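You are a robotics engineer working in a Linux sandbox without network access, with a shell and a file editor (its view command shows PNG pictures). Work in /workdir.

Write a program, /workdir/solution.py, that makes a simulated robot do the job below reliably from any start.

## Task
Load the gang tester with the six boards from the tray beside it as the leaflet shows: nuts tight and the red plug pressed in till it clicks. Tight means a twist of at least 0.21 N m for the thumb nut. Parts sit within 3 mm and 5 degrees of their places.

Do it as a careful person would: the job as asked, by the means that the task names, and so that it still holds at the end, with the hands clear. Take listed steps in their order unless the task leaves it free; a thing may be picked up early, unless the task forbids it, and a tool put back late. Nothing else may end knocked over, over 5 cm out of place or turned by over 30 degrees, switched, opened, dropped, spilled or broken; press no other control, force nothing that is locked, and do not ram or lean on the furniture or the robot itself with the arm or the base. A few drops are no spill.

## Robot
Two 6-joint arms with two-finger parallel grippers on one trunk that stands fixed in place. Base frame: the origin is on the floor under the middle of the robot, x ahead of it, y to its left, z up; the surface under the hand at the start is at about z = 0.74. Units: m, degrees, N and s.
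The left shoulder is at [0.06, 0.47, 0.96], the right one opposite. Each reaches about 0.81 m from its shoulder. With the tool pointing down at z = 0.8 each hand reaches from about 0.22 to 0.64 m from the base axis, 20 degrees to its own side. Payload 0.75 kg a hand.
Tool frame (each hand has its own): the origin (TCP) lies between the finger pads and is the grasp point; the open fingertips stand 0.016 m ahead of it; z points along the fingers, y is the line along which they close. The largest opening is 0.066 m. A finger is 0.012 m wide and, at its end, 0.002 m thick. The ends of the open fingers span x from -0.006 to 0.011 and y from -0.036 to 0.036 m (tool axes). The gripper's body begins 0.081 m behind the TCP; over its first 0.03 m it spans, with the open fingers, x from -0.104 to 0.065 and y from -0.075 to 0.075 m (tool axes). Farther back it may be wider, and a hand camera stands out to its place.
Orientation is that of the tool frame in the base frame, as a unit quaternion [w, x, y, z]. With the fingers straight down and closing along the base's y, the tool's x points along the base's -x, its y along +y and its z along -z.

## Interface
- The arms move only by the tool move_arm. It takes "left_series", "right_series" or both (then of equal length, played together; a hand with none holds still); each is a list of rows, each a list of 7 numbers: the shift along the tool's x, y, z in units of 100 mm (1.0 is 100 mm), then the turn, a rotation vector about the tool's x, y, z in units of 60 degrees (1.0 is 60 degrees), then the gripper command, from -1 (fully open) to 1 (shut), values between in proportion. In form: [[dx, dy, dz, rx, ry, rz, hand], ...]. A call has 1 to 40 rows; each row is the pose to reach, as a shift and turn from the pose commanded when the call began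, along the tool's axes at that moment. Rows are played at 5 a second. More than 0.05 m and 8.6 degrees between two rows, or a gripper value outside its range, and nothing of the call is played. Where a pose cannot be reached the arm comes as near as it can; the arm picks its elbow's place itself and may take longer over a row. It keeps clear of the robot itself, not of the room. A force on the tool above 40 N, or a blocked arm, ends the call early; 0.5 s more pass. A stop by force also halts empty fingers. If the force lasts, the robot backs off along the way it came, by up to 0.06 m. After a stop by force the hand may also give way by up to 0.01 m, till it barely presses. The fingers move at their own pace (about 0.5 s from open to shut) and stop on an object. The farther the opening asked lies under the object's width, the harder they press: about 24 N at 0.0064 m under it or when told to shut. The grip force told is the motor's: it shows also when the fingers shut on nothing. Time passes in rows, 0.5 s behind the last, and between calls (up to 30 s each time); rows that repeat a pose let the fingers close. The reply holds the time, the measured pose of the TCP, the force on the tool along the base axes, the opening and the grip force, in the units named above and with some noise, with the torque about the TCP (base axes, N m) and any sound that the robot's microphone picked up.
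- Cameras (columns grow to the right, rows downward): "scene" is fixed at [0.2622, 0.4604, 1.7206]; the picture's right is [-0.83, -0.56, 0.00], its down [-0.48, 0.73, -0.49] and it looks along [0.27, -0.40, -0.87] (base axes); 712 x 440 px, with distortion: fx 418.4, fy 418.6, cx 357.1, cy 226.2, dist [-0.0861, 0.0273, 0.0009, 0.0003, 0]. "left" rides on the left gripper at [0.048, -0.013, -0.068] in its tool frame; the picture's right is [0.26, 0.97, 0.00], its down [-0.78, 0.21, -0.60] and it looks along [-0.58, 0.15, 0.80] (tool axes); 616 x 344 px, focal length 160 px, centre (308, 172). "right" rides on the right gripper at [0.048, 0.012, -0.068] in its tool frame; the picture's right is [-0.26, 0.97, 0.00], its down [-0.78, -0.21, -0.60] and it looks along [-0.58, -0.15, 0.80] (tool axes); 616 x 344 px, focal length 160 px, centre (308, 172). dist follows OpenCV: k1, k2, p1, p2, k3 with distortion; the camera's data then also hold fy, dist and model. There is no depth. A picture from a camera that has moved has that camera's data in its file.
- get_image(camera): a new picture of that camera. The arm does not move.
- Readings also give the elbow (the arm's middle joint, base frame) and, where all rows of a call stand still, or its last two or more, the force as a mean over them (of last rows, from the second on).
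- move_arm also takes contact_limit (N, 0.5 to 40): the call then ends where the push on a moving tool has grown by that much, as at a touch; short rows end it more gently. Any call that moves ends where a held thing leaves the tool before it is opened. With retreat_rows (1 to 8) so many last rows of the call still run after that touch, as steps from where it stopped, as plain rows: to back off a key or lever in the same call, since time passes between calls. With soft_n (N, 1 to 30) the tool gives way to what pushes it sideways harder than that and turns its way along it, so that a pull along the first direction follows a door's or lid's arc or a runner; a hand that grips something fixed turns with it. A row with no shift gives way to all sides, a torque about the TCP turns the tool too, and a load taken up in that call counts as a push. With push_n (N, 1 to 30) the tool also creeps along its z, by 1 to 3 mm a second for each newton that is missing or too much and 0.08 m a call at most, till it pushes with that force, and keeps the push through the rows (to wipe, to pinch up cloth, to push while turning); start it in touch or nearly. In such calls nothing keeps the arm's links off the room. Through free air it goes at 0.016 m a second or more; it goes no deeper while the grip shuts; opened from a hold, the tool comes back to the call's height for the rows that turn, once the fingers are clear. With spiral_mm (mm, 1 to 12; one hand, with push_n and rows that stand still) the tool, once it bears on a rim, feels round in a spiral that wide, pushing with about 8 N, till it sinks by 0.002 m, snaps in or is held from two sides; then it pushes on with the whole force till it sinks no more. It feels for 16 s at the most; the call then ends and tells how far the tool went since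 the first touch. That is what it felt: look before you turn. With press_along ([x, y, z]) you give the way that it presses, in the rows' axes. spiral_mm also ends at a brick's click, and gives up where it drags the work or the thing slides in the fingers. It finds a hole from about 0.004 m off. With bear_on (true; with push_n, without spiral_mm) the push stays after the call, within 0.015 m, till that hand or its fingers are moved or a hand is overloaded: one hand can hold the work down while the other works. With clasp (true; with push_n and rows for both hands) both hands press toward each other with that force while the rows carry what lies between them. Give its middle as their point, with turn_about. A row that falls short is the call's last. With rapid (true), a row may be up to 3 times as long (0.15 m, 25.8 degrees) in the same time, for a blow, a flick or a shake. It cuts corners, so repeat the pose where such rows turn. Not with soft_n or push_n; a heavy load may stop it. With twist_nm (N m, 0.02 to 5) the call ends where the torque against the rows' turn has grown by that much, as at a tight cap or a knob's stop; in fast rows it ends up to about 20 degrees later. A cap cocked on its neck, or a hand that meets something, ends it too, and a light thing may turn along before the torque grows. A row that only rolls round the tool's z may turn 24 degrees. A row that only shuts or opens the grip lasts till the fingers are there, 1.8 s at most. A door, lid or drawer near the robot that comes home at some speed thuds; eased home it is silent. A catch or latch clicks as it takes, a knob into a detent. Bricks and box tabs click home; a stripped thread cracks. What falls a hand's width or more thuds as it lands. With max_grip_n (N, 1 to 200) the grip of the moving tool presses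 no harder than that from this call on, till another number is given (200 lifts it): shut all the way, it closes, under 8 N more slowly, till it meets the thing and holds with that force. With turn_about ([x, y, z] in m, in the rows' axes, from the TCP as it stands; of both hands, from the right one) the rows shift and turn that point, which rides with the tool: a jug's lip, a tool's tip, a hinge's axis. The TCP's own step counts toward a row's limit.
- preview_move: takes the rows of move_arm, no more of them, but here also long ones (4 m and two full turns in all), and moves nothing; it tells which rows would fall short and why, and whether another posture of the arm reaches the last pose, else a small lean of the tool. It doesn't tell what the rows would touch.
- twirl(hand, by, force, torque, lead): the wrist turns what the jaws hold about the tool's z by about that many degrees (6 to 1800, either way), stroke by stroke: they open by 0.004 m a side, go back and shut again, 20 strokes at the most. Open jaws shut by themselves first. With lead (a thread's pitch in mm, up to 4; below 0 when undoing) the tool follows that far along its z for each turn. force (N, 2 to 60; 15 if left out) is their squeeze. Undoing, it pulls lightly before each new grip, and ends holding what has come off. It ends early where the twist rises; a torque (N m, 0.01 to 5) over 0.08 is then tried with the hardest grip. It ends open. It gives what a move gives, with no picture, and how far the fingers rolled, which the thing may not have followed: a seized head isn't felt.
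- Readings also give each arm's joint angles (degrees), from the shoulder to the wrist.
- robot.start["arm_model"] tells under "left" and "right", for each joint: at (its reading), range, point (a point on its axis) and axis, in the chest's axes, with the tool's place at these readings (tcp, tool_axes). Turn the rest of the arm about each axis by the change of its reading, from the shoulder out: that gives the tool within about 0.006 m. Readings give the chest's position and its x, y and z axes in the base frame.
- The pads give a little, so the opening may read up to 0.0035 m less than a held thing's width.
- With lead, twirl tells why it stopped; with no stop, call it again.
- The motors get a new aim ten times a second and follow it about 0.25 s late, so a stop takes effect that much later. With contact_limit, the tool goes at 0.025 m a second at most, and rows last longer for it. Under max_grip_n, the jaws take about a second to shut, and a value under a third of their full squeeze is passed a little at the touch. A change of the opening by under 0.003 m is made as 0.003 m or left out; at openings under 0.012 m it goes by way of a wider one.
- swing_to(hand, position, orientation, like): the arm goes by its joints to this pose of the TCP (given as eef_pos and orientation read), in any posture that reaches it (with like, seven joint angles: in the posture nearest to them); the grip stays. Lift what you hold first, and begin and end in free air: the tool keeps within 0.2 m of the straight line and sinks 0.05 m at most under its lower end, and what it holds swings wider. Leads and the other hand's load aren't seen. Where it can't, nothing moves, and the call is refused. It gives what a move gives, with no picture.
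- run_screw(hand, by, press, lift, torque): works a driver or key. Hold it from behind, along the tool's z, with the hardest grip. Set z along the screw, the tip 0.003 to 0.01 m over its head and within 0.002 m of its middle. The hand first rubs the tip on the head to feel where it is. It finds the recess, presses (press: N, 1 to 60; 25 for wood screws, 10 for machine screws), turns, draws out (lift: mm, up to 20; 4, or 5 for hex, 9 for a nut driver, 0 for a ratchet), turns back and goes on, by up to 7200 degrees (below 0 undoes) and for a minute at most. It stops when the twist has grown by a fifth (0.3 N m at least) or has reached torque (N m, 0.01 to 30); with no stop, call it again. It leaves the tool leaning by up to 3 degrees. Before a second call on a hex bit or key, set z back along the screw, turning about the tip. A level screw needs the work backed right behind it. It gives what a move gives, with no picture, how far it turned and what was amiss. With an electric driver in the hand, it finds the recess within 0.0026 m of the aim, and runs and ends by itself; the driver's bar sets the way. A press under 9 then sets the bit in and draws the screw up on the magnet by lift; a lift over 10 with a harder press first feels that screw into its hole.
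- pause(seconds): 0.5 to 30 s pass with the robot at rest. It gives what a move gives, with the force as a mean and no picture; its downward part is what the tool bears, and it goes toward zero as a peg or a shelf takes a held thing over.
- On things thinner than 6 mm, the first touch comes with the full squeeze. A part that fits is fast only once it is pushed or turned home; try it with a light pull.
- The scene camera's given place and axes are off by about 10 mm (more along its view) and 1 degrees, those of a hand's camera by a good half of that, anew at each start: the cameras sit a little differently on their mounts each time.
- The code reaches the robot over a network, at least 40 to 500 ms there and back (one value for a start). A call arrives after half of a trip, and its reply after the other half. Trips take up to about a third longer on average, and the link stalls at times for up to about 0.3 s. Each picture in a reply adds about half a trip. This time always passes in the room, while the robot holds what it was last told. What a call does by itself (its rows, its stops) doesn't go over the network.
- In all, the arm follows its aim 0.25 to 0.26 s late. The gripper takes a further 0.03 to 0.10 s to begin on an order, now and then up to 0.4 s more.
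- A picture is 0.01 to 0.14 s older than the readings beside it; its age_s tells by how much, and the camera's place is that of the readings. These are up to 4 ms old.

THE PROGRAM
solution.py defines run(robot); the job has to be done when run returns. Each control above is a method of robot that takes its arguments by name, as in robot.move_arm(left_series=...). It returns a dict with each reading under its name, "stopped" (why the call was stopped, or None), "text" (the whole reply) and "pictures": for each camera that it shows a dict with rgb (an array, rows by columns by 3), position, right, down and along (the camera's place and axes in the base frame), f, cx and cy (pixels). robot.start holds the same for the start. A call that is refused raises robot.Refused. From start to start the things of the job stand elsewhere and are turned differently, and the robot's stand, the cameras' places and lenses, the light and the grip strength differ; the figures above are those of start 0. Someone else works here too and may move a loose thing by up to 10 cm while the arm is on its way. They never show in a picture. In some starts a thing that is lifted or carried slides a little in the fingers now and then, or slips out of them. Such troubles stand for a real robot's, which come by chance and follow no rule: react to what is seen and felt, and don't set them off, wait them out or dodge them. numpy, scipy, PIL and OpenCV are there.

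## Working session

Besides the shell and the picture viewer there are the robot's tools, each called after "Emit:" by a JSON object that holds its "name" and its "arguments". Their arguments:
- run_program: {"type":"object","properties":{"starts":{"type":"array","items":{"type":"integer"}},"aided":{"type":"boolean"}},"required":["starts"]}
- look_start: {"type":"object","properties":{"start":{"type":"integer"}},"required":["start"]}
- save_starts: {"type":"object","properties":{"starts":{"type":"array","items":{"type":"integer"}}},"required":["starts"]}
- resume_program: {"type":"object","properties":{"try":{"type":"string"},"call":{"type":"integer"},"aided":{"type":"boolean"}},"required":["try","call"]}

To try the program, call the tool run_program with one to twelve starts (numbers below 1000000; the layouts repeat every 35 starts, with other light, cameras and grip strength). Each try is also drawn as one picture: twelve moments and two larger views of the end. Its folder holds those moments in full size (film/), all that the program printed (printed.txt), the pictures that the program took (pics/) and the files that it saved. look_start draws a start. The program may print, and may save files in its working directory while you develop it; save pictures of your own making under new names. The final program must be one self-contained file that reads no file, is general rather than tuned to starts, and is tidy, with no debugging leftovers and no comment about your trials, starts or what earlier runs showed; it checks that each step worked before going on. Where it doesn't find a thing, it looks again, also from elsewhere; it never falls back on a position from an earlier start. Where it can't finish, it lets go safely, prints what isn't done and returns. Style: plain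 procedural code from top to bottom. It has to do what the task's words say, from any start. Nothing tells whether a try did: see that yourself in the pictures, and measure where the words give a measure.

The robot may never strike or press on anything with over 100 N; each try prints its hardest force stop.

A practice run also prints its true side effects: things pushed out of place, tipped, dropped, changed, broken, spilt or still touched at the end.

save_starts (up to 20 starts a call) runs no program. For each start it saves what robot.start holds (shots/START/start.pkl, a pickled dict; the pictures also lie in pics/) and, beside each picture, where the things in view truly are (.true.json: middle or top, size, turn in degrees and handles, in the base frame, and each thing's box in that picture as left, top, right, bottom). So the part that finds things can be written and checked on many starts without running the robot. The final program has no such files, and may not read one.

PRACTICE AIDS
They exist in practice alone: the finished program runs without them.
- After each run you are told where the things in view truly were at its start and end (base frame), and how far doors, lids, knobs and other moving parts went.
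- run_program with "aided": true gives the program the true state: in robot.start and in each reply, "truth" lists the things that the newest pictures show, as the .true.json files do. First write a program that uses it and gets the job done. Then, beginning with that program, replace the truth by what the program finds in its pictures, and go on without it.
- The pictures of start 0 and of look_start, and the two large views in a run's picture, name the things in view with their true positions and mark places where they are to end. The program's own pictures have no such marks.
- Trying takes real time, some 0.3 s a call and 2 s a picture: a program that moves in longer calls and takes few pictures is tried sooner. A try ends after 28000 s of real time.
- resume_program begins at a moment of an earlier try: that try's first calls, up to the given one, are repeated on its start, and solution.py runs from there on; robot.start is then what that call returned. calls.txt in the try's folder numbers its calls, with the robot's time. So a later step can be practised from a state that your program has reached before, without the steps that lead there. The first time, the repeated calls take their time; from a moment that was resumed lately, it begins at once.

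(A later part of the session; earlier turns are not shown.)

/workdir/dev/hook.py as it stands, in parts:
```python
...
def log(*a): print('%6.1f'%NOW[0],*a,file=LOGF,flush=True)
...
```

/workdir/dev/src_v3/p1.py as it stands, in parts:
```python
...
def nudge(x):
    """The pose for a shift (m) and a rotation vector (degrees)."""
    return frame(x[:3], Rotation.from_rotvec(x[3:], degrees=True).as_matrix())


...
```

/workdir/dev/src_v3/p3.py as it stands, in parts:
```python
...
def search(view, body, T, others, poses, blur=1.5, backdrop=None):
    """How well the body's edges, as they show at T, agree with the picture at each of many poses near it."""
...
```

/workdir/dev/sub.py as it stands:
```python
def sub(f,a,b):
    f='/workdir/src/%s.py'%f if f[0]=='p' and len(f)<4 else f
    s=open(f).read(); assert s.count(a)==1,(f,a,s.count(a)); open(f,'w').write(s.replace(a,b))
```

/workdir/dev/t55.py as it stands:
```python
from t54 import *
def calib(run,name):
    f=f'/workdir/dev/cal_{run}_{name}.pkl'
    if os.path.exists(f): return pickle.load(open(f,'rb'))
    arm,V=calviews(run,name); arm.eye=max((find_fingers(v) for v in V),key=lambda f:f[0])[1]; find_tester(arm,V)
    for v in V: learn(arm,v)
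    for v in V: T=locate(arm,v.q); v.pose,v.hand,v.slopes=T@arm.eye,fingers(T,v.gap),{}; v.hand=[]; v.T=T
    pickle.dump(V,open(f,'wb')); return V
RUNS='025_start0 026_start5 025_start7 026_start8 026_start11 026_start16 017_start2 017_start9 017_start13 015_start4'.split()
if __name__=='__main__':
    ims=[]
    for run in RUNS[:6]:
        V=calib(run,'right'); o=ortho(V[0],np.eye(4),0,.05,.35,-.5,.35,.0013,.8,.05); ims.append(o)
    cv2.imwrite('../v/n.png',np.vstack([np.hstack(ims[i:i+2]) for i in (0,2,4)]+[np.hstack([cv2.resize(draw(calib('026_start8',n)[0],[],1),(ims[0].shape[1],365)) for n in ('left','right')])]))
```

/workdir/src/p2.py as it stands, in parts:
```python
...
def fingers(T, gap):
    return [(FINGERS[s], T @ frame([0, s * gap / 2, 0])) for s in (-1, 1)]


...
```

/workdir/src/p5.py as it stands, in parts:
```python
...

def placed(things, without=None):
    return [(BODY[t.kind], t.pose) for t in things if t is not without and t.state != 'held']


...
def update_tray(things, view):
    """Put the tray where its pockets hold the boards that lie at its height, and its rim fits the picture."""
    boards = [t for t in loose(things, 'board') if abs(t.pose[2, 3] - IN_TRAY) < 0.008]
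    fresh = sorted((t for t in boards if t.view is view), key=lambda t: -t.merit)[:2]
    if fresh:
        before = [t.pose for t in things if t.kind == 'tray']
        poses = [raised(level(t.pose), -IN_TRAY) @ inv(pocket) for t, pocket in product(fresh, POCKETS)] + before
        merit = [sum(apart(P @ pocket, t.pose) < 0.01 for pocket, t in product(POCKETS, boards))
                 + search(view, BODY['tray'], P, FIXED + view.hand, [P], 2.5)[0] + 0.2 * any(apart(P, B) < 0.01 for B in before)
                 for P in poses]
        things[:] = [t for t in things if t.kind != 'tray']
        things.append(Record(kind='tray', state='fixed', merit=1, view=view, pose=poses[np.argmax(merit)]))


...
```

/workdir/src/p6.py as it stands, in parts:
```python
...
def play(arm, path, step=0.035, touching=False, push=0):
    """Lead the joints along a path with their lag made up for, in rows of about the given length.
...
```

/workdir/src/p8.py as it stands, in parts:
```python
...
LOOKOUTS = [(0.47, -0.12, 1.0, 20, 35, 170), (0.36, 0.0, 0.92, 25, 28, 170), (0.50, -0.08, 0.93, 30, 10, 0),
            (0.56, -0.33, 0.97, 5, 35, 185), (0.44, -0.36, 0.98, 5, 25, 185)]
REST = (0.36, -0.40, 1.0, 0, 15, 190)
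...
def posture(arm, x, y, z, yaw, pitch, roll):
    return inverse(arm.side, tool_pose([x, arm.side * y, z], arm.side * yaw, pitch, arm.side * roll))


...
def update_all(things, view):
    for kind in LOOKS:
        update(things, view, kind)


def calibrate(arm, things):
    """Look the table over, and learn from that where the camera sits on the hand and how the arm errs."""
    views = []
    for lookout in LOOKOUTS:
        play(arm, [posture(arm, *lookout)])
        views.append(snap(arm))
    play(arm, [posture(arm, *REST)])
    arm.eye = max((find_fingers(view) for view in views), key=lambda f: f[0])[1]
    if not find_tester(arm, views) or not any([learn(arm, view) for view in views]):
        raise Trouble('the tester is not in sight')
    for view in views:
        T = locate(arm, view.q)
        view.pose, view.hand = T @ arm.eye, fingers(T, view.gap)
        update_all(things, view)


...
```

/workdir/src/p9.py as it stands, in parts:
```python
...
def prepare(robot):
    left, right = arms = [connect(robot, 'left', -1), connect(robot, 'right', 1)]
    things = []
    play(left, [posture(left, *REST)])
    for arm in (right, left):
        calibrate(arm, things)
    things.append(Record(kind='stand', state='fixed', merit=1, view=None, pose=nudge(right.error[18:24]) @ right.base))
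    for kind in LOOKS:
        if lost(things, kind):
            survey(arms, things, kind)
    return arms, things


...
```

```bash
cd /workdir && cat dev/hook.py dev/ex13.py dev/sub.py dev/sum.sh dev/sl.sh dev/core.py; ls runs
```

```text
# ---- dev hooks
import pickle,time,copy,json,os,traceback
np.set_printoptions(linewidth=220,suppress=True,precision=1)
LOGF=open('log.txt','w'); NV=[0]; MM=np.array([1e3,1e3,1e3,1,1,1]); NOW=[0]; TRUTH=[None]; NC=[0]; TARGET=[np.eye(4)]
def log(*a): print('%6.1f'%NOW[0],*a,file=LOGF,flush=True)
def six(T,A=np.eye(4)):
    return np.r_[(T[:3,3]-A[:3,3])*1e3,Rotation.from_matrix(T[:3,:3]@A[:3,:3].T).as_rotvec(degrees=True)]
def wrap(name):
    def deco(f):
        if name in globals():
            g=globals()[name]; globals()[name]=lambda *a,**k: f(g,*a,**k)
    return deco
class Spy:
    def __init__(s,r): s.r=r; s.start=r.start; s.Refused=r.Refused
    def __getattr__(s,n):
        f=getattr(s.r,n)
        def call(**k):
            NC[0]+=1
            try: out=f(**k)
            except s.Refused as e: log('REFUSED',n,e); raise
            NOW[0]=out.get('t',NOW[0])
            if out.get('truth'): TRUTH[0]=out['truth']
            txt=' '.join(l for l in out.get('text','').split('\n') if not l.startswith(('left_','right_','chest','t:')))
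            if any('sound' in k or 'hear' in k for k in out): log('KEYS',[(k,out[k]) for k in out if 'sound' in k or 'hear' in k])
            if out.get('stopped') or any(w in out.get('text','') for w in('sound','click','thud','crack','short','heard')) or n not in('move_arm','get_image','swing_to'): log('TEXT',n,'|',txt[:400])
            return out
        return call
NAMES=dict(board='board',head='head',bar='bar',nut='nut',plug='plug')
def true_of(kind,P):
    tr=TRUTH[0]
    if not tr: return ''
    tr=tr['things'] if isinstance(tr,dict) else tr
    c=[(np.array(t['centre'])-[.5585,-.0298,.74],t) for t in tr if NAMES[kind] in t['name']]
    if not c: return ''
    p,t=min(c,key=lambda c:np.linalg.norm(c[0]-P[:3,3]))
    return 'TRUE %s y%d t%d'%((p*1e3).round(1),t['yaw'],t['tilt']) if np.linalg.norm(p-P[:3,3])<.04 else 'TRUE far'
@wrap('slide')
def _(g,arm,T,*a,**k):
    A=locate(arm); g(arm,T,*a,**k); log('  slide',arm.name[0],'by',six(T,A)[:3],'err',six(locate(arm),T),'F',arm.force)
@wrap('travel')
def _(g,arm,things,q,*a,**k):
    t0=time.process_time(); g(arm,things,q,*a,**k); T=locate(arm,q); log('  travel',arm.name[0],(T[:3,3]*1e3).round(),'err',six(locate(arm),T),'q',arm.q.round(),'cpu %.1f'%(time.process_time()-t0))
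@wrap('set_fingers')
def _(g,arm,gap,**k):
    A=locate(arm); g(arm,gap,**k); log('  fingers %.0f ->%.1f'%(gap*1e3,arm.gap*1e3),'moved',six(locate(arm),A)[:3],'F',arm.force)
@wrap('look')
def _(g,arm,things):
    A=locate(arm); v=g(arm,things); NV[0]+=1; arm.innov=six(locate(arm),A); arm.placed=v.placed
    if not arm.load: log('  look',NV[0],'call',NC[0],v.placed,arm.innov[:3])
    os.makedirs('views',exist_ok=True)
    pickle.dump(dict(rgb=np.clip(v.rgb,0,255).astype(np.uint8),pose=v.pose,T=locate(arm),gap=float(arm.gap),held=arm.held,load=arm.load and arm.load.kind,name=arm.name,q=arm.q,truth=TRUTH[0],
                     things=[(t.kind,t.state,t.pose) for t in things if t.state!='held']),open('views/%d.pkl'%NV[0],'wb'))
    return v
@wrap('check_load')
def _(g,arm,things):
    H=arm.held; P=g(arm,things); f=FOUND[0]
    log('  load v%d'%NV[0],'+' if arm.placed else '-','%.2f/%d'%(f.share,f.count),'slip',(between(H,arm.held)*MM)[[0,2,4]],'off',six(P,TARGET[0]),'up %.1f'%(1e3*standing_off(arm.load.kind,P,TARGET[0])),'Fz %.0f'%arm.force[2],true_of(arm.load.kind,P)); return P
@wrap('release')
def _(g,arm,things,*a):
    t=arm.load
    try: return g(arm,things,*a)
    finally: f=FOUND[0]; log('RELEASED',t.kind,'%.2f/%d'%(f.share,f.count),six(t.pose,a[0]),'up %.1f'%(1e3*standing_off(t.kind,t.pose,a[0])),true_of(t.kind,t.pose))
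FOUND=[None]
for _n in('fit_load','inspect'):
    @wrap(_n)
    def _(g,*a): FOUND[0]=g(*a); return FOUND[0]
@wrap('hunt')
def _(g,things,view,kind):
    n=len(things); t0=time.process_time(); g(things,view,kind)
    log('HUNT v%d'%NV[0],kind,[(six(t.pose).round().tolist(),'tilt %.0f'%np.degrees(np.arccos(t.pose[2,2])),true_of(kind,t.pose)) for t in things[n:]],'cpu %.1f'%(time.process_time()-t0))
@wrap('survey')
def _(g,*a): log('SURVEY',a[2]); g(*a)
@wrap('update_all')
def _(g,things,view):
    old={id(t):t.pose for t in things}; keep=list(things); t0=time.process_time(); g(things,view)
    log('  update',''.join('%s%d '%(k,len(loose(things,k))) for k in LOOKS),'new',[(t.kind,six(t.pose)[[0,1,2,5]].round().tolist()) for t in things if id(t) not in old and t.kind!='tray' and NV[0]],'gone',[t.kind for t in keep if t.merit==0],'cpu %.1f'%(time.process_time()-t0))
def desc(o):
    if o.cost==np.inf: return None
    z=o.G[:3,2]; return '%s c%.1f p%.0f %s from %s to %s'%(o.arm.name[0],o.cost,np.degrees(np.arctan2(z[0],-z[2])),'flip' if o.G[1,1]<0 else '',six(o.source)[[0,1,2,5]].round(),six(o.target)[[0,1,2,5]].round())
@wrap('plan')
def _(g,arms,things,kind,*a):
    t0=time.process_time(); o=g(arms,things,kind,*a); log('PLAN',kind,desc(o),'call',NC[0],'cpu %.1f'%(time.process_time()-t0))
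    if o.cost<np.inf: TARGET[0]=o.target
    return o
@wrap('recover')
def _(g,*a,**k):
    log('TROUBLE',traceback.format_exc().strip().split('\n')[-1]); return g(*a,**k)
def save_state(arms,things,tag):
    ts=[Record(**{**vars(t),'view':None}) for t in things]
    pickle.dump(([{**{k:v for k,v in vars(a).items() if k!='robot'},'load':next((c for c,t in zip(ts,things) if t is a.load),None)} for a in arms],ts,NC[0]),open('state_%s.pkl'%tag,'wb')); log('STATE',tag,'call',NC[0],'cpu %.0f real %.0f'%(time.process_time(),time.time()-T0))
def load_state(robot,path):
    A,things,NC[0]=pickle.load(open(path,'rb')); return [Record(robot=robot,**{'heard':'',**a}) for a in A],things
T0=time.time()
job=run
SEAT=[0]
@wrap('install')
def _(g,arms,things,kind,seat):
    k=[i for i,(a,b) in enumerate(seats()) if np.allclose(b,seat)][0]
    if k==0: log([(t.kind,six(t.pose)[[0,1,2,5]].round().tolist()) for t in things])
    save_state(arms,things,k); return g(arms,things,kind,seat)
@wrap('gauge')
def _(g,arm,things,nut):
    z=nut.pose[2,3]; g(arm,things,nut); log('  gauge %.1f -> %.1f'%(z*1e3,nut.pose[2,3]*1e3),true_of('nut',nut.pose))
@wrap('swing')
def _(g,arm,centre,first,last,push=0):
    g(arm,centre,first,last,push)
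    if first>last and first-last<70: log('  swing %.0f>%.0f gap %.1f Tz %.2f'%(first,last,arm.gap*1e3,arm.torque[2]),'F',arm.force,'err',six(locate(arm),frame(centre,rz(last))@TURNING)[:3])
@wrap('tighten')
def _(g,arm,things,nut):
    r=g(arm,things,nut); log('RESULT tighten',arm.name,r,'%.1f'%(nut.pose[2,3]*1e3)); return r
@wrap('press_home')
def _(g,arm):
    r=g(arm); log('RESULT press',r,arm.heard,'F',arm.force); return r
def main(robot): job(robot)
def resume(path,first):
    global prepare,seats,ALL
    prepare=lambda robot: load_state(robot,path)
    ALL=seats; calls=[0]
    def some():
        calls[0]+=1; return ALL()[first:] if calls[0]==1 else ALL()
    seats=some
def run(robot):
    robot=Spy(robot)
    try: main(robot)
    except Exception: log(traceback.format_exc()); print(traceback.format_exc()[-400:])
class Stop(BaseException): pass
LIMIT=[1e9]
_call=Spy.__getattr__
def _ga(s,n):
    if NOW[0]>LIMIT[0]: log('LIMIT'); raise Stop
    return _call(s,n)
Spy.__getattr__=_ga
_run=run
def run(robot):
    try: _run(robot)
    except Stop: pass
resume('/workdir/runs/025_start7/state_15.pkl',15)
def sub(f,a,b):
    f='/workdir/src/%s.py'%f if f[0]=='p' and len(f)<4 else f
    s=open(f).read(); assert s.count(a)==1,(f,a,s.count(a)); open(f,'w').write(s.replace(a,b))
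#!/bin/sh
for d in /workdir/runs/$1*; do basename $d; grep -E "RELEASED|HUNT|SURVEY|DROP|TROUBLE|FAILED|REFUSED|Error|RESULT" $d/log.txt | sed -e 's/  */ /g' -e 's/\[ /[/g' -e 's/\. / /g' -e 's/RELEASED //' -e 's/<run_path>.Trouble: //' -e 's/TRUE //' | cut -c1-${2:-110}; grep STATE $d/log.txt | tail -1; done
#!/bin/sh
# compact log view: sl.sh run from to
sed -n "$2,$3p" /workdir/runs/$1*/log.txt | sed -e 's/  */ /g' -e 's/\[ /[/g' -e 's/ \]/]/g' -e 's/\. / /g' -e 's/\.\]/]/g' | cut -c1-${4:-170}
import sys,pickle,json,glob,os,time
sys.path.insert(0,'/workdir/dev')
from zoom import *
for _f in sorted(glob.glob('/workdir/src/p*.py')): exec(compile(open(_f).read(),_f,'exec'))
np.set_printoptions(linewidth=200,suppress=True,precision=2)
def draw(view,items,s=2,crop=None,gamma=.7):
    im=cv2.resize(np.clip(view.rgb,0,255).astype(np.uint8)[...,::-1],None,fx=s,fy=s,interpolation=cv2.INTER_CUBIC); im=(255*(im/255.)**gamma).astype(np.uint8)
    for uv,c in items:
        for u in uv: cv2.circle(im,tuple(np.round((u+.5)*s*8-4).astype(int).tolist()),7,c,-1,cv2.LINE_AA,3)
    if crop: im=im[int(crop[1]*s):int(crop[3]*s),int(crop[0]*s):int(crop[2]*s)]
    return im
def picpose(p): return frame(p['position'],Rotation.from_matrix(np.array([p['right'],p['down'],p['along']]).T).as_matrix())
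def read_pose(r,h): return frame(r[h+'_eef_pos'],Rotation.from_quat(np.roll(r[h+'_orientation'],-1)).as_matrix())
def mkview(rgb,pose): return Record(rgb=rgb.astype(np.float32),pose=pose,f=159.5,centre=np.array([307.5,171.5]),slopes={})
SIDE={'left':-1,'right':1}
def ortho(view,T,z,x0,x1,y0,y1,res=.0005,gamma=.6,tick=.02):
    xs=np.arange(x1,x0,-res); ys=np.arange(y1,y0,-res); X,Y=np.meshgrid(xs,ys,indexing='ij')
    uv=pixel(view,apply(inv(view.pose)@T,np.c_[X.ravel(),Y.ravel(),np.full(X.size,z)])).reshape(*X.shape,2).astype(np.float32)
    im=cv2.remap(view.rgb,uv[...,0],uv[...,1],cv2.INTER_CUBIC); im=(255*(np.clip(im,0,255)/255)**gamma).astype(np.uint8)[...,::-1].copy()
    for x in np.arange(np.ceil(x0/tick),x1/tick)*tick:
        u=int((x1-x)/res); cv2.line(im,(0,u),(8,u),(0,0,255)); cv2.putText(im,'%d'%round(x*1e3),(10,u+4),0,.35,(0,0,255))
    for y in np.arange(np.ceil(y0/tick),y1/tick)*tick:
        u=int((y1-y)/res); cv2.line(im,(u,0),(u,8),(0,0,255)); cv2.putText(im,'%d'%round(y*1e3),(u-10,20),0,.35,(0,0,255))
    return im
def truths(n):
    th=json.load(open(f'shots/{n}/pics/000_scene.true.json'))['things']; return th
def lv(run,k):
    d=pickle.load(open(glob.glob(f'/workdir/runs/{run}*/views/{k}.pkl')[0],'rb')); v=mkview(d['rgb'],d['pose']); v.d=Record(**d); return v
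002_start1
004_start1
005_start1
006_start1
007_start1
008_start11
009_start15
009_start2
009_start6
009_start9
010_start2
010_start9
011_start2
011_start9
012_start3
013_start3
014_start2
015_start13
015_start2
015_start4
015_start9
016_start9
017_start13
017_start2
017_start9
018_start13
019_start13
020_start13
021_start13
022_start13
023_start13
024_start13
025_start0
025_start5
025_start7
026_start11
026_start16
026_start5
026_start8
```

View /workdir/start0/pics/000_scene.png

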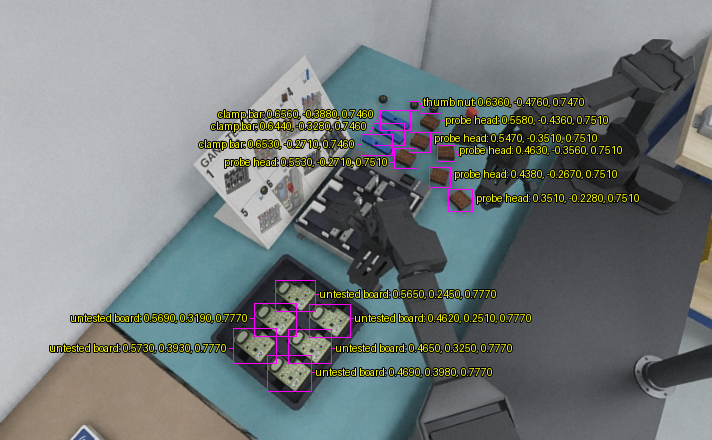

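```bash
cd /workdir && cat dev/t56.py dev/t57.py dev/t28b.py dev/tw.py; ls runs/026_start16; grep -n "STATE 15" runs/026_start16/log.txt; wc -l runs/026_start16/log.txt
```

```text
from t55 import *
ims=[]
for run in RUNS:
    o=[]
    for n in ('right','left'):
        V=calib(run,n)
        for v in V[:3:2]:
            v.hand=fingers(v.T,v.gap); f=find_leaflet(v); o.append('%.2f/%d %s %.0f'%(f.share,f.count,(f.pose[:2,3]*1e3).round(),heading(f.pose)))
            if len(ims)<4 and n=='right' and run in RUNS[1:3]: ims.append(draw(v,[(outline(v,BODY['leaflet'],f.pose,FIXED+v.hand).uv,(0,0,255))],1))
    print(run,*o,sep=' | ')
cv2.imwrite('../v/n.png',np.vstack([np.hstack(ims[:2]),np.hstack(ims[2:])]))
from core import *
os.chdir('/workdir')
for n in range(25):
    d=pickle.load(open(f'shots/{n}/start.pkl','rb')); p=d['pictures']['scene']; j=json.load(open(f'shots/{n}/pics/000_scene.json')); rgb=p['rgb'].astype(np.float32)
    K=np.array([[j['f'],0,j['cx']],[0,j.get('fy',j['f']),j['cy']],[0,0,1]]); C=picpose(p)
    def gr(uv,z):
        u=cv2.undistortPoints(np.array(uv,np.float32).reshape(-1,1,2),K,np.array(j['dist'])).reshape(-1,2); r=np.c_[u,np.ones(len(u))]@C[:3,:3].T
        return C[:3,3]+r*((z-C[2,3])/r[:,2])[:,None]
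    th=[t for t in truths(n) if t['name'][-3:] in('bar','nut')]
    if not th: print(n,'none'); continue
    off=np.mean([np.array(t['centre'])-gr([[(t['box'][0]+t['box'][2])/2,(t['box'][1]+t['box'][3])/2]],t['centre'][2])[0] for t in th],0)
    g=rgb.max(2); m=(g<0.6*cv2.medianBlur(g.astype(np.uint8),31))&(np.abs(rgb[...,0]-rgb[...,2])<25)
    c,lab,st,cen=cv2.connectedComponentsWithStats(m.astype(np.uint8)); P=gr(cen,.748)+off
    out=[P[k,:2] for k in range(1,c) if 25<st[k,4]<200 and max(st[k,2:4])<20 and .3<P[k,0]<.87 and -.62<P[k,1]<-.23]
    print(n,[(int(a*1e3),int(b*1e3),int(1e3*np.hypot(a-.06,b+.47))) for a,b in out],'bars',max(int(1e3*np.hypot(t['centre'][0]-.06,t['centre'][1]+.47)) for t in th))
from core import *
def desc(o):
    if o.cost==np.inf: return None
    z=o.G[:3,2]; return '%s c%.1f p%.0f %s x%.0f q%s'%(o.arm.name[0],o.cost,np.degrees(np.arctan2(z[0],-z[2])),'flip' if o.G[1,1]<0 else '',o.G[0,3]*1e3,joints(o.arm,o.target@o.G).round())
A,things,_=pickle.load(open('/workdir/runs/017_start13/state_0.pkl','rb')); arms=[Record(**a) for a in A]
for kind,seat in seats():
    t0=time.time(); o=choose_grip(arms,things,kind,[(None,T) for T in free_spots(things,kind)],alike(kind,seat)); t1=time.time(); g=plan(arms,things,kind,alike(kind,seat))
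    print(kind,(seat[:2,3]*1e3).round(),desc(o),'%.1fs'%(t1-t0),'| plan',desc(g)[:22],'relay' if apart(g.target,seat)>.01 else '','%.1fs'%(time.time()-t1))
    g.thing.state,g.thing.pose='set',o.target
import sys,re
for r in sys.argv[1:]:
    print('==',r)
    for l in open(f'/workdir/runs/{r}/log.txt'):
        if 'swing' in l:
            m=re.search(r'swing (\S+) gap (\S+) Tz (\S+) F \[(.*?)\]',l); F=[float(x) for x in m[4].split()]
            first=m[1].split('>')[0]
            if float(m[2])>33: print('\n open',m[1],m[3],end=':'); f0=first
            elif first==f0: print(' %d'%round(100*float(m[3])),end='')
        elif 'gauge' in l: print(' [%s]'%l.split()[4],end='')
        elif 'TROUBLE' in l or 'RESULT t' in l: print(' !',l.split()[-3:],end='')
    print()
calls.txt
film
film.png
log.txt
pics
printed.txt
solution.py
state_0.pkl
state_1.pkl
state_10.pkl
state_11.pkl
state_12.pkl
state_13.pkl
state_14.pkl
state_15.pkl
state_16.pkl
state_17.pkl
state_18.pkl
state_2.pkl
state_3.pkl
state_4.pkl
state_5.pkl
state_6.pkl
state_7.pkl
state_8.pkl
state_9.pkl
views
467:1103.0 STATE 15 call 562 cpu 311 real 1255
1199 runs/026_start16/log.txt
```

```bash
cd /workdir && cat > /tmp/e1.py <<'EOF'
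import sys; sys.path.insert(0,'/workdir/dev')
from sub import sub
sub('p8','''def calibrate(arm, things):
    """Look the table over, and learn from that where the camera sits on the hand and how the arm errs."""''','''def calibrate(arm):
    """Look the table over, and learn from that where the camera sits on the hand and how the arm errs. Gives the pictures."""''')
sub('p8','''        view.pose, view.hand = T @ arm.eye, fingers(T, view.gap)
        update_all(things, view)
''','''        view.pose, view.hand = T @ arm.eye, fingers(T, view.gap)
    return views
''')
sub('p9','''    things = []
    play(left, [posture(left, *REST)])
    for arm in (right, left):
        calibrate(arm, things)
    things.append(Record(kind='stand', state='fixed', merit=1, view=None, pose=nudge(right.error[18:24]) @ right.base))
''','''    play(left, [posture(left, *REST)])
    views = calibrate(right) + calibrate(left)
    leaflet = max(map(find_leaflet, views[::len(LOOKOUTS)]), key=lambda f: f.share)
    things = [fixture('leaflet', leaflet.pose), fixture('stand', nudge(right.error[18:24]) @ right.base)]
    for view in views:
        update_all(things, view)
''')
sub('p5','''        things.append(Record(kind='tray', state='fixed', merit=1, view=view, pose=poses[np.argmax(merit)]))''','''        things.append(fixture('tray', poses[np.argmax(merit)]))''')
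sub('p5','''def placed(things, without=None):''','''def fixture(kind, pose):
    return Record(kind=kind, state='fixed', merit=1, view=None, pose=pose)


def placed(things, without=None):''')
EOF
python /tmp/e1.py; grep -n "LEAFLET" src/*; python dev/tw.py 026_start16 026_start5 026_start11 026_start8; dev/sl.sh 026_start16 467 540
```

```text
== 026_start16
 ! ['where', 'it', 'was'] [95.3]
 open 91>41 -0.03: -4 2 4 3 0 -1 [93.0] 1 1 0 2 3 1 [90.8] -2 1 -1 5 -1 0 [88.7] 1 2 0 2 44 [87.6] 50 [87.2] 10 ! ['the', 'measured', 'one'] [85.6]
 open 91>41 0.00: 14 6 0 -1 -8 -4 [87.6] -21 -3 -18 -10 -10 -5 [87.6] -4 -18 -7 -1 -7 2 [87.6] -6 9 43 [87.2] -14 6 -31 [87.8] 40 [87.6] -21 49 [87.7] 5 51 [87.6] 50 [87.7] ! ['right', 'True', '87.7'] [96.0]
 open 14>-39 0.00: -3 0 0 0 -1 0 [93.8] 1 2 2 -2 7 5 [91.6] 2 1 -1 -1 -2 -1 [89.4] -2 1 11 66 [88.3] 62 [88.6] 62 [88.4] ! ['left', 'True', '88.4'] [95.2]
 open 95>35 -0.02: 1 -3 -1 2 0 2 [92.5] 2 1 -2 1 1 0 [90.1] -5 4 -1 -4 3 2 [87.7] -4 -9 5 12 8 2 [87.6] 15 12 8 -10 13 15 [87.6] 8 15 13 12 18 -11 [87.7] 20 [87.5] -22 17 17 ! ['right', 'False', '88.2'] [87.6]
 open 95>35 0.01: 19 20 21 25 [87.7] 14 20 [87.7] 19 26 [87.7] 25 [87.6] 15 11 23 [87.5] 29 [87.5] 23 [87.7] 65 [87.5] 29 [87.8] ! ['right', 'True', '87.8'] ! ['where', 'it', 'was'] ! ['where', 'it', 'was']
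== 026_start5
 [95.1]
 open 85>40 -0.01: -3 -1 0 4 -3 -4 [93.1] 0 -1 2 -2 1 -1 [91.3] -1 2 4 1 1 -4 [89.7] -3 2 7 -3 2 -3 [87.6] 49 [87.8] 48 [87.7] 48 [87.7] ! ['right', 'True', '87.7'] [95.9]
 open 12>-39 0.00: 3 3 -2 1 -2 -3 [93.6] -2 3 4 0 -2 -1 [91.7] 2 -4 1 5 1 0 [89.6] 0 1 2 4 -2 -5 [88.2] -4 -9 -4 -5 -12 -7 [88.2] -3 -2 -14 -11 -7 -14 [88.2] 48 [88.1] 47 ! ['on', 'its', 'stud'] [88.1]
 open 12>-39 -0.01: 53 [88.0] 50 ! ['on', 'its', 'stud'] [88.2]
 open 12>-39 0.01: 46 [88.1] 39 ! ['on', 'its', 'stud']
== 026_start11
 ! ['where', 'it', 'was'] [95.1]
 open 87>40 -0.01: -7 -4 -2 -5 -7 0 [93.0] 1 0 0 1 -1 1 [91.4] 1 -3 1 2 2 -6 [89.7] -5 1 0 -3 0 -4 [88.1] 24 ! ['on', 'its', 'stud'] ! ['on', 'its', 'stud'] ! ['on', 'its', 'stud']
== 026_start8
 [95.9]
 open 85>41 -0.02: 2 2 2 3 4 3 [93.1] 1 1 0 -1 2 -1 [91.0] 5 -1 0 -3 1 0 [89.1] -1 2 2 -1 4 0 [87.6] 44 [87.4] 41 [87.5] 45 [87.5] ! ['right', 'True', '87.5'] [95.9]
 open 16>-41 0.01: 2 1 3 -2 2 3 [93.4] -2 -2 0 -1 2 -6 [91.1] -2 -3 0 -2 -1 -6 [88.9] -2 17 26 [88.3] 29 [88.3] 11 37 [88.3] 28 [88.3] ! ['left', 'True', '88.3'] ! ['where', 'it', 'was']
1103.0 STATE 15 call 562 cpu 311 real 1255
1103.0 PLAN nut r c2.1 p-27 from [118 -430 1 127] to [0 0 96 -160] call 562 cpu 1.4
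1109.5 travel r [114 -424 59] err [0.1 -0 0.8 -0.1 -0.3 0.1] q [9 56 55 -28 59 -106] cpu 0.1
1109.5 look 172 call 565 False [0 0 0]
1109.5 update board0 head0 bar0 nut3 plug1 new [] gone [] cpu 0.3
1111.1 slide r by [-0.8 1.5 -24.6] err [1.7 -0.5 3.9 -0 -0.6 -0.1] F [-2 -1.2 2]
1111.1 look 173 call 567 False [0 0 0]
1112.8 slide r by [-1.6 0.9 -19.2] err [0.5 -1.3 2.5 -0.1 -0.3 -0.2] F [-6.4 -0.8 2.3]
1114.0 fingers 0 ->28.6 moved [0.2 0.8 -0.8] F [-11.9 -3 2.1]
1115.8 load v174 - 0.96/139 slip [0.2 -0.4 0] off [115.5 -428.8 -68.5 -0.2 0.2 -73] up -68.5 Fz -5 TRUE far
1121.0 travel r [-6 -2 152] err [-1.1 1 0.7 0 -0.1 0] q [46 53 41 -14 61 -151] cpu 0.1
1121.0 load v175 + 0.85/119 slip [0 -0.2 0] off [-1.6 0.7 36.9 -0.1 -0 -0.1] up 36.9 Fz 0 TRUE far
1123.1 slide r by [1.7 -0.8 -20.4] err [-1.3 2.3 1.3 0.1 -0 0.1] F [0.8 1.4 3.3]
1123.1 load v176 + 0.94/127 slip [-0 -0.1 0] off [-1.4 2.3 17.8 0 -0.1 0.2] up 17.8 Fz 3 TRUE far
1125.7 load v177 + 0.94/126 slip [0.1 0 0] off [-0.4 1.7 6.8 0.1 -0.5 0.1] up 6.9 Fz 12 TRUE far
1129.1 load v178 + 0.94/127 slip [0 -0 0] off [-0.1 1.7 6.8 0.1 -0.5 0.4] up 6.9 Fz 8 TRUE far
1132.7 load v179 + 0.93/130 slip [-0.2 -0 -0] off [0.4 -0 0.2 0.1 -0.1 0] up 0.3 Fz 4 TRUE far
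1135.4 fingers 40 ->40.3 moved [0.6 -0.5 0.3] F [1.7 2.8 -0.3]
1137.2 look 180 call 586 True [-0.1 -0 -0.3]
1137.2 RELEASED nut 0.95/131 [0.4 0.1 0.2 0.2 0.4 0.1] up 0.3 TRUE far
1143.3 travel r [0 -6 143] err [-1.4 -0.2 -1.6 0 0.2 0.2] q [31 58 41 40 64 -73] cpu 0.1
1143.3 look 181 call 589 True [-0.1 0.6 0.7]
1145.1 slide r by [1.5 -0.4 -24.1] err [-1.5 -0.2 1.9 -0 -0.4 0.2] F [1.8 0.7 2.1]
1145.1 look 182 call 591 True [-0.6 -0.1 -1.4]
1145.1 gauge 95.5 -> 95.3 TRUE far
1148.0 swing 91>41 gap 40.3 Tz -0.03 F [9.8 8.5 -3] err [0.5 -0.7 -0.2]
1151.4 fingers 0 ->28.6 moved [0.6 -0.1 0.2] F [-12.4 -6.5 0]
1153.8 swing 91>41 gap 28.3 Tz -0.04 F [9.9 8.8 0] err [-0.3 0.8 1.3]
1156.1 swing 41>-9 gap 28.3 Tz 0.17 F [-8.2 -11.5 3.3] err [-0.3 0.8 1]
1157.9 fingers 40 ->39.1 moved [-0.2 0.1 0.1] F [-4.5 -6.8 -0.1]
1162.5 fingers 0 ->28.8 moved [0.1 -0 0] F [5.4 3.5 3.8]
1164.9 swing 91>41 gap 28.8 Tz 0.02 F [10.3 9.3 -1.3] err [0.3 0.8 2.4]
1167.1 swing 41>-9 gap 28.8 Tz 0.18 F [-9 -12 4.8] err [0.5 0.8 2.2]
1168.9 fingers 40 ->39.8 moved [-0.2 0.1 0.1] F [-6 -6.6 -0.9]
1173.5 fingers 0 ->28.3 moved [0.9 -0.4 0] F [-13 -7.5 1.5]
1175.7 swing 91>41 gap 28.3 Tz 0.04 F [9.2 8 -0.8] err [0.4 1.1 1.3]
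1178.0 swing 41>-9 gap 28.1 Tz 0.14 F [-9.5 -11.2 5] err [0.4 1 0.9]
1180.0 fingers 40 ->39.1 moved [-0.2 -0 0.1] F [-4.3 -6.7 -0.5]
1184.6 fingers 0 ->26.9 moved [0.7 0.2 0.5] F [3.7 2.1 1.3]
1186.8 swing 91>41 gap 26.9 Tz 0.03 F [7.9 7.6 1.4] err [0.6 1.5 2.7]
1189.0 swing 41>-9 gap 26.9 Tz 0.19 F [-7.9 -10.8 5.3] err [0.7 0.6 2.3]
1191.1 fingers 40 ->39.8 moved [-0.1 0.1 -0] F [-3.9 -5.6 0.1]
1195.7 fingers 0 ->28.3 moved [0.5 -0.1 -0.2] F [-7.5 -3.9 1.3]
1197.9 swing 91>41 gap 28.1 Tz 0.00 F [9 8.2 -2.8] err [-0.3 0.6 1.7]
1200.2 swing 41>-9 gap 26.9 Tz 0.14 F [-10.5 -13.9 1.3] err [-1.5 1.1 1]
1202.2 fingers 40 ->39.8 moved [-0.2 0.1 0] F [-4.9 -6.5 -0.2]
1206.8 fingers 0 ->28.6 moved [0.9 -0 -0.2] F [3.8 2 1.2]
1209.0 swing 91>41 gap 28.3 Tz -0.01 F [8.3 7.6 -1.5] err [-0.2 0.9 1.6]
1211.2 swing 41>-9 gap 28.3 Tz 0.15 F [-8.2 -11.5 1.1] err [-0.1 0.8 1.3]
1213.3 fingers 40 ->39.4 moved [0 0.2 0] F [-5 -7.1 0.1]
1216.7 look 183 call 624 True [0 0.2 0.2]
1216.7 gauge 93.2 -> 93.0 TRUE far
1218.7 fingers 0 ->28.8 moved [0.8 -0.2 0.2] F [4.4 2.4 2.3]
1220.9 swing 91>41 gap 28.8 Tz 0.01 F [10.6 8.2 -1.5] err [-0.3 1.1 2.6]
1223.1 swing 41>-9 gap 28.8 Tz 0.17 F [-7.1 -9.5 1.6] err [-0.1 1.2 2.4]
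1225.1 fingers 40 ->39.8 moved [0 -0 -0] F [-5 -6 -0.2]
1229.9 fingers 0 ->28.1 moved [0.7 -0.2 0.6] F [-9.3 -5.6 1.2]
1232.1 swing 91>41 gap 28.1 Tz 0.01 F [5.7 5.5 -1.5] err [-0.3 1.1 1.5]
1234.3 swing 41>-9 gap 27.4 Tz 0.18 F [-8.1 -12.2 1] err [-0.2 1.2 1.7]
1236.3 fingers 40 ->39.1 moved [-0.1 0.1 -0] F [-4.4 -5.3 0.7]
1241.0 fingers 0 ->27.6 moved [0.1 0 0.3] F [-10.1 -5 -0.2]
1243.2 swing 91>41 gap 26.9 Tz 0.00 F [11.3 10.5 -2.7] err [0.7 1.9 1.8]
1245.4 swing 41>-9 gap 26.9 Tz 0.20 F [-5.8 -8.9 1] err [0.7 0.9 1.4]
1247.4 fingers 40 ->40.1 moved [-0 0.1 -0] F [-2.6 -5.8 0.1]
1252.1 fingers 0 ->28.3 moved [0.5 -0.1 -0.1] F [-12.9 -7.4 1.3]
1254.3 swing 91>41 gap 28.3 Tz 0.02 F [8.6 7 -1.4] err [0.3 1.6 1.5]
1256.5 swing 41>-9 gap 27.1 Tz 0.19 F [-7.2 -11.6 1] err [1.3 0.8 1.2]
1258.5 fingers 40 ->40.1 moved [-0.1 0.2 -0] F [-4.7 -5.5 0]
1263.2 fingers 0 ->28.3 moved [-0.1 -0.1 0.1] F [-11.3 -5.6 0.3]
1265.4 swing 91>41 gap 28.3 Tz 0.03 F [8.1 8.1 -1.4] err [0.1 1.6 1.3]
1267.6 swing 41>-9 gap 28.3 Tz 0.13 F [-7.8 -10.6 0.6] err [0.4 1 0.9]
1269.6 fingers 40 ->39.4 moved [-0.1 0.1 -0] F [-3.9 -4.3 0.3]
1274.5 fingers 0 ->28.8 moved [0.5 0.4 0.1] F [-4.6 -3.6 1.9]
1276.7 swing 91>41 gap 28.8 Tz 0.01 F [11.3 10.1 -4.2] err [0.3 1.5 1.9]
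```

```bash
cd /workdir && cat > /tmp/tw2.py <<'EOF'
import sys,re
for r in sys.argv[1:]:
    print('==',r)
    for l in open(f'/workdir/runs/{r}/log.txt'):
        if 'swing' in l:
            m=re.search(r'swing (\S+) gap (\S+) Tz (\S+) F \[(.*?)\]',l)
            first=m[1].split('>')[0]
            if float(m[2])>33: print('\n open',m[1],m[3],end=':'); f0=first
            elif first==f0: print(' %d'%round(100*float(m[3])),end='')
            else: print('/%d'%round(100*float(m[3])),end='')
        elif 'gauge' in l: print(' [%s]'%l.split()[4],end='')
        elif 'TROUBLE' in l or 'RESULT t' in l: print(' !',l.split()[-3:],end='')
    print()
EOF
python /tmp/tw2.py 026_start16 026_start5 026_start8; grep -n "TEXT" runs/026_start16/log.txt | tail -5 | cut -c1-400; cat dev/ex12.py | head -60
```

```text
== 026_start16
 ! ['where', 'it', 'was'] [95.3]
 open 91>41 -0.03: -4/17 2/18 4/14 3/19 0/14 -1/15 [93.0] 1/17 1/18 0/20 2/19 3/13 1/19 [90.8] -2/18 1/20 -1/18 5/18 -1/19 0/18 [88.7] 1/16 2/14 0/18 2/33 44 [87.6] 50 [87.2] 10 ! ['the', 'measured', 'one'] [85.6]
 open 91>41 0.00: 14/55 6/54 0/56 -1/38 -8/40 -4/43 [87.6] -21/51 -3/-6 -18/7 -10/7 -10/11 -5/9 [87.6] -4/7 -18/6 -7/3 -1/6 -7/2 2/0 [87.6] -6/7 9/12 43 [87.2] -14/3 6/10 -31/5 [87.8] 40 [87.6] -21/3 49 [87.7] 5/13 51 [87.6] 50 [87.7] ! ['right', 'True', '87.7'] [96.0]
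 open 14>-39 0.00: -3/16 0/20 0/21 0/16 -1/21 0/21 [93.8] 1/11 2/16 2/17 -2/20 7/17 5/19 [91.6] 2/20 1/20 -1/19 -1/23 -2/21 -1/12 [89.4] -2/22 1/16 11/41 66 [88.3] 62 [88.6] 62 [88.4] ! ['left', 'True', '88.4'] [95.2]
 open 95>35 -0.02: 1/20 -3/21 -1/20 2/18 0/22 2/22 [92.5] 2/21 1/19 -2/19 1/10 1/21 0/21 [90.1] -5/24 4/23 -1/22 -4/19 3/21 2/37 [87.7] -4/40 -9/47 5/52 12/50 8/46 2/39 [87.6] 15/39 12/38 8/29 -10/36 13/31 15/29 [87.6] 8/39 15/26 13/31 12/14 18/16 -11/20 [87.7] 20 [87.5] -22/12 17/14 17/12 ! ['right', 'False', '88.2'] [87.6]
 open 95>35 0.01: 19/10 20/16 21/-17 25 [87.7] 14/18 20/9 [87.7] 19/16 26 [87.7] 25 [87.6] 15/12 11/12 23 [87.5] 29 [87.5] 23 [87.7] 65 [87.5] 29 [87.8] ! ['right', 'True', '87.8'] ! ['where', 'it', 'was'] ! ['where', 'it', 'was']
== 026_start5
 [95.1]
 open 85>40 -0.01: -3/13 -1/11 0/20 4/19 -3/17 -4/15 [93.1] 0/15 -1/14 2/12 -2/15 1/17 -1/14 [91.3] -1/17 2/19 4/13 1/20 1/15 -4/17 [89.7] -3/18 2/15 7/14 -3/14 2/16 -3/21 [87.6] 49 [87.8] 48 [87.7] 48 [87.7] ! ['right', 'True', '87.7'] [95.9]
 open 12>-39 0.00: 3/16 3/17 -2/16 1/17 -2/18 -3/17 [93.6] -2/12 3/19 4/20 0/17 -2/20 -1/17 [91.7] 2/13 -4/20 1/23 5/15 1/19 0/15 [89.6] 0/17 1/17 2/15 4/77 -2/14 -5/11 [88.2] -4/13 -9/13 -4/20 -5/11 -12/11 -7/14 [88.2] -3/15 -2/12 -14/14 -11/16 -7/17 -14/11 [88.2] 48 [88.1] 47 ! ['on', 'its', 'stud'] [88.1]
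 open 12>-39 -0.01: 53 [88.0] 50 ! ['on', 'its', 'stud'] [88.2]
 open 12>-39 0.01: 46 [88.1] 39 ! ['on', 'its', 'stud']
== 026_start8
 [95.9]
 open 85>41 -0.02: 2/13 2/9 2/15 3/15 4/11 3/14 [93.1] 1/16 1/14 0/9 -1/16 2/15 -1/10 [91.0] 5/15 -1/13 0/13 -3/18 1/13 0/4 [89.1] -1/17 2/14 2/18 -1/14 4/12 0/23 [87.6] 44 [87.4] 41 [87.5] 45 [87.5] ! ['right', 'True', '87.5'] [95.9]
 open 16>-41 0.01: 2/11 1/18 3/15 -2/15 2/18 3/15 [93.4] -2/21 -2/15 0/20 -1/12 2/20 -6/18 [91.1] -2/18 -3/15 0/8 -2/11 -1/17 -6/0 [88.9] -2/18 17/28 26 [88.3] 29 [88.3] 11/25 37 [88.3] 28 [88.3] ! ['left', 'True', '88.3'] ! ['where', 'it', 'was']
599:1417.2 TEXT move_arm | right joints allow a turn about the tool's z of: [100.0, -240.0] stops so far: 1, the hardest at 40 N stopped in row 7 (right hand): the force on the tool passed its limit at 40 N (the readings are from after the stop); the commanded pose is now the measured one
1172:2801.7 TEXT move_arm | right joints allow a turn about the tool's z of: [140.0, -200.0] heard: snap stops so far: 1, the hardest at 40 N
def nutlog(arm,things,tag,T=None):
    v=look(arm,things); P=frame([0,0,.095])
    log(tag,'v%d'%NV[0],'+' if v.placed else '-',true_of('nut',P),'' if T is None else 'err %s'%six(locate(arm),T),'F',arm.force,'M',(arm.torque*100).round(),'gap %.1f'%(arm.gap*1e3))
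    return v
def main(robot):
    arms,things=load_state(robot,'/workdir/runs/018_start13/state_15.pkl')
    kind,seat=seats()[15]; nut=min(loose(things,'nut'),key=lambda t:apart(t.pose,frame([.03,-.41,0])))
    grip=choose_grip(arms,things,kind,[(nut,T) for T in alike(kind,level(nut.pose))],alike(kind,seat)); log(desc(grip)); TARGET[0]=D=grip.target; arm=grip.arm
    pick(arm,things,grip); approach(arm,things,D); save_state(arms,things,'hover')
    P=check_load(arm,things); shift=-(P-D)[:3,3]*[1,1,0]*.7
    slide(arm,frame(shift)@raised(D@inv(arm.held),-.005),.004,True); check_load(arm,things); save_state(arms,things,'pressed')
    a=heading(D); c=D[:3,3]+shift-[0,0,.005]; G=inv(arm.held)
    for k in range(3):
        swing(arm,c,G,a-15*k,a-15*k-15,0,True); check_load(arm,things); log('   M',(arm.torque*100).round(),arm.force)
    slide(arm,frame(c+[0,0,.009],rz(a-45))@G,.004,True); check_load(arm,things)
    slide(arm,frame(c+[0,0,.003],rz(a-45))@G,.004,True); check_load(arm,things)
    release(arm,things); nutlog(arm,things,'RESULT free'); save_state(arms,things,'on')
    c=np.array([0,0,.0955]); a0,a1=stroke(arm,c); log('stroke',a0,a1)
    travel(arm,things,joints(arm,frame(c+[0,0,.03],rz(a0))@TURNING)); nutlog(arm,things,'above')
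    slide(arm,frame(c,rz(a0))@TURNING)
    for k in range(34):
        if k in(16,18,20): save_state(arms,things,'k%d'%k)
        set_fingers(arm,0); g=arm.gap
        for j in range(3):
            b0,b1=a0+(a1-a0)*j/3,a0+(a1-a0)*(j+1)/3
            swing(arm,c,TURNING,b0,b1,0,True); T=locate(arm); log('    s',k,j,'Mz %.2f Mt %.2f'%(arm.torque[2],-arm.torque@T[:3,2]),'dq',(arm.q-arm.goal)[3:].round(2)*10,'yaw %.2f'%six(T,frame(c,rz(b1))@TURNING)[5])
        v=look(arm,things); f=fit(v,BODY['nut'],frame(c),FIXED+v.hand+placed(things,nut),[.0003,.0003,.003,.1,.1,.1])
        log('K',k,'+' if v.placed else '-',true_of('nut',frame(c)),'fit %.2f/%d'%(f.share,f.count),f.pose[:3,3]*1e3,'gap %.1f %.1f'%(g*1e3,arm.gap*1e3),'F',arm.force)
        set_fingers(arm,.04); c[2]=max(c[2]-.00036,.0882)
        swing(arm,c,TURNING,a1,a0,0,True)
    save_state(arms,things,'turned')
```

```bash
cd /workdir && grep -n -B3 "TROUBLE" runs/026_start11/log.txt | grep -E "look|TROUBLE" | tail -6 | cut -c1-120;  grep -n -B3 "TROUBLE" runs/026_start5/log.txt | grep -E "look|TROUBLE" | tail -6 | cut -c1-120; cat dev/t55.py | head -30; cat dev/t54.py | head -30
```

```text
622-1536.9   look 191 call 738 True [ 0.2 -0.1 -0.2]
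624-1538.9   look 192 call 740 False [0. 0. 0.]
625:1538.9 TROUBLE <run_path>.Trouble: a nut does not show on its stud
630-1548.0   look 194 call 746 True [ 0.5 -0.3 -0.2]
632-1550.0   look 195 call 748 True [-0.   0.4 -0.1]
633:1550.0 TROUBLE <run_path>.Trouble: a nut does not show on its stud
811-2113.3   look 208 call 961 False [0. 0. 0.]
812:2113.3 TROUBLE <run_path>.Trouble: a nut does not show on its stud
833-2150.3   look 213 call 981 False [0. 0. 0.]
834:2150.3 TROUBLE <run_path>.Trouble: a nut does not show on its stud
855-2185.1   look 218 call 1001 False [0. 0. 0.]
856:2185.1 TROUBLE <run_path>.Trouble: a nut does not show on its stud
from t54 import *
def calib(run,name):
    f=f'/workdir/dev/cal_{run}_{name}.pkl'
    if os.path.exists(f): return pickle.load(open(f,'rb'))
    arm,V=calviews(run,name); arm.eye=max((find_fingers(v) for v in V),key=lambda f:f[0])[1]; find_tester(arm,V)
    for v in V: learn(arm,v)
    for v in V: T=locate(arm,v.q); v.pose,v.hand,v.slopes=T@arm.eye,fingers(T,v.gap),{}; v.hand=[]; v.T=T
    pickle.dump(V,open(f,'wb')); return V
RUNS='025_start0 026_start5 025_start7 026_start8 026_start11 026_start16 017_start2 017_start9 017_start13 015_start4'.split()
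if __name__=='__main__':
    ims=[]
    for run in RUNS[:6]:
        V=calib(run,'right'); o=ortho(V[0],np.eye(4),0,.05,.35,-.5,.35,.0013,.8,.05); ims.append(o)
    cv2.imwrite('../v/n.png',np.vstack([np.hstack(ims[i:i+2]) for i in (0,2,4)]+[np.hstack([cv2.resize(draw(calib('026_start8',n)[0],[],1),(ims[0].shape[1],365)) for n in ('left','right')])]))
from core import *
from PIL import Image
def calviews(run,name):
    st=pickle.load(open('/workdir/shots/0/start.pkl','rb')); mount=inv(read_pose(st,name))@picpose(st['pictures'][name])
    fs=[f for f in sorted(glob.glob(f'/workdir/runs/{run}/pics/*_{name}.json')) if '/000_' not in f][:5]; out=[]
    arm=Record(name=name,side=SIDE[name],gap=.066,balance=np.ones(3,np.float32),base=None,error=np.zeros(30),doubt=np.diag(ERROR**2),seen_at=np.zeros(6))
    for f in fs:
        p=json.load(open(f)); p['rgb']=np.array(Image.open(f[:-4]+'png').convert('RGB')); arm.q=inverse(arm.side,picpose(p)@inv(mount))
        arm.robot=Record(get_image=lambda camera:dict(pictures={name:p})); out.append(snap(arm))
    return arm,out
if __name__=='__main__':
  for run in sys.argv[1:]:
    for name in ('right','left'):
        arm,V=calviews(run,name); arm.eye=max((find_fingers(v) for v in V),key=lambda f:f[0])[1]
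        t0=time.time(); r=find_tester(arm,V); t1=time.time()
        print(run,name,r,'%.1fs'%(t1-t0),(inv(arm.base)[:3,3]*1e3).round(),round(heading(arm.base),1),[int(learn(arm,v)) for v in V],(inv(nudge(arm.error[18:24])@arm.base)[:3,3]*1e3).round(),arm.error[:6].round(1))
```

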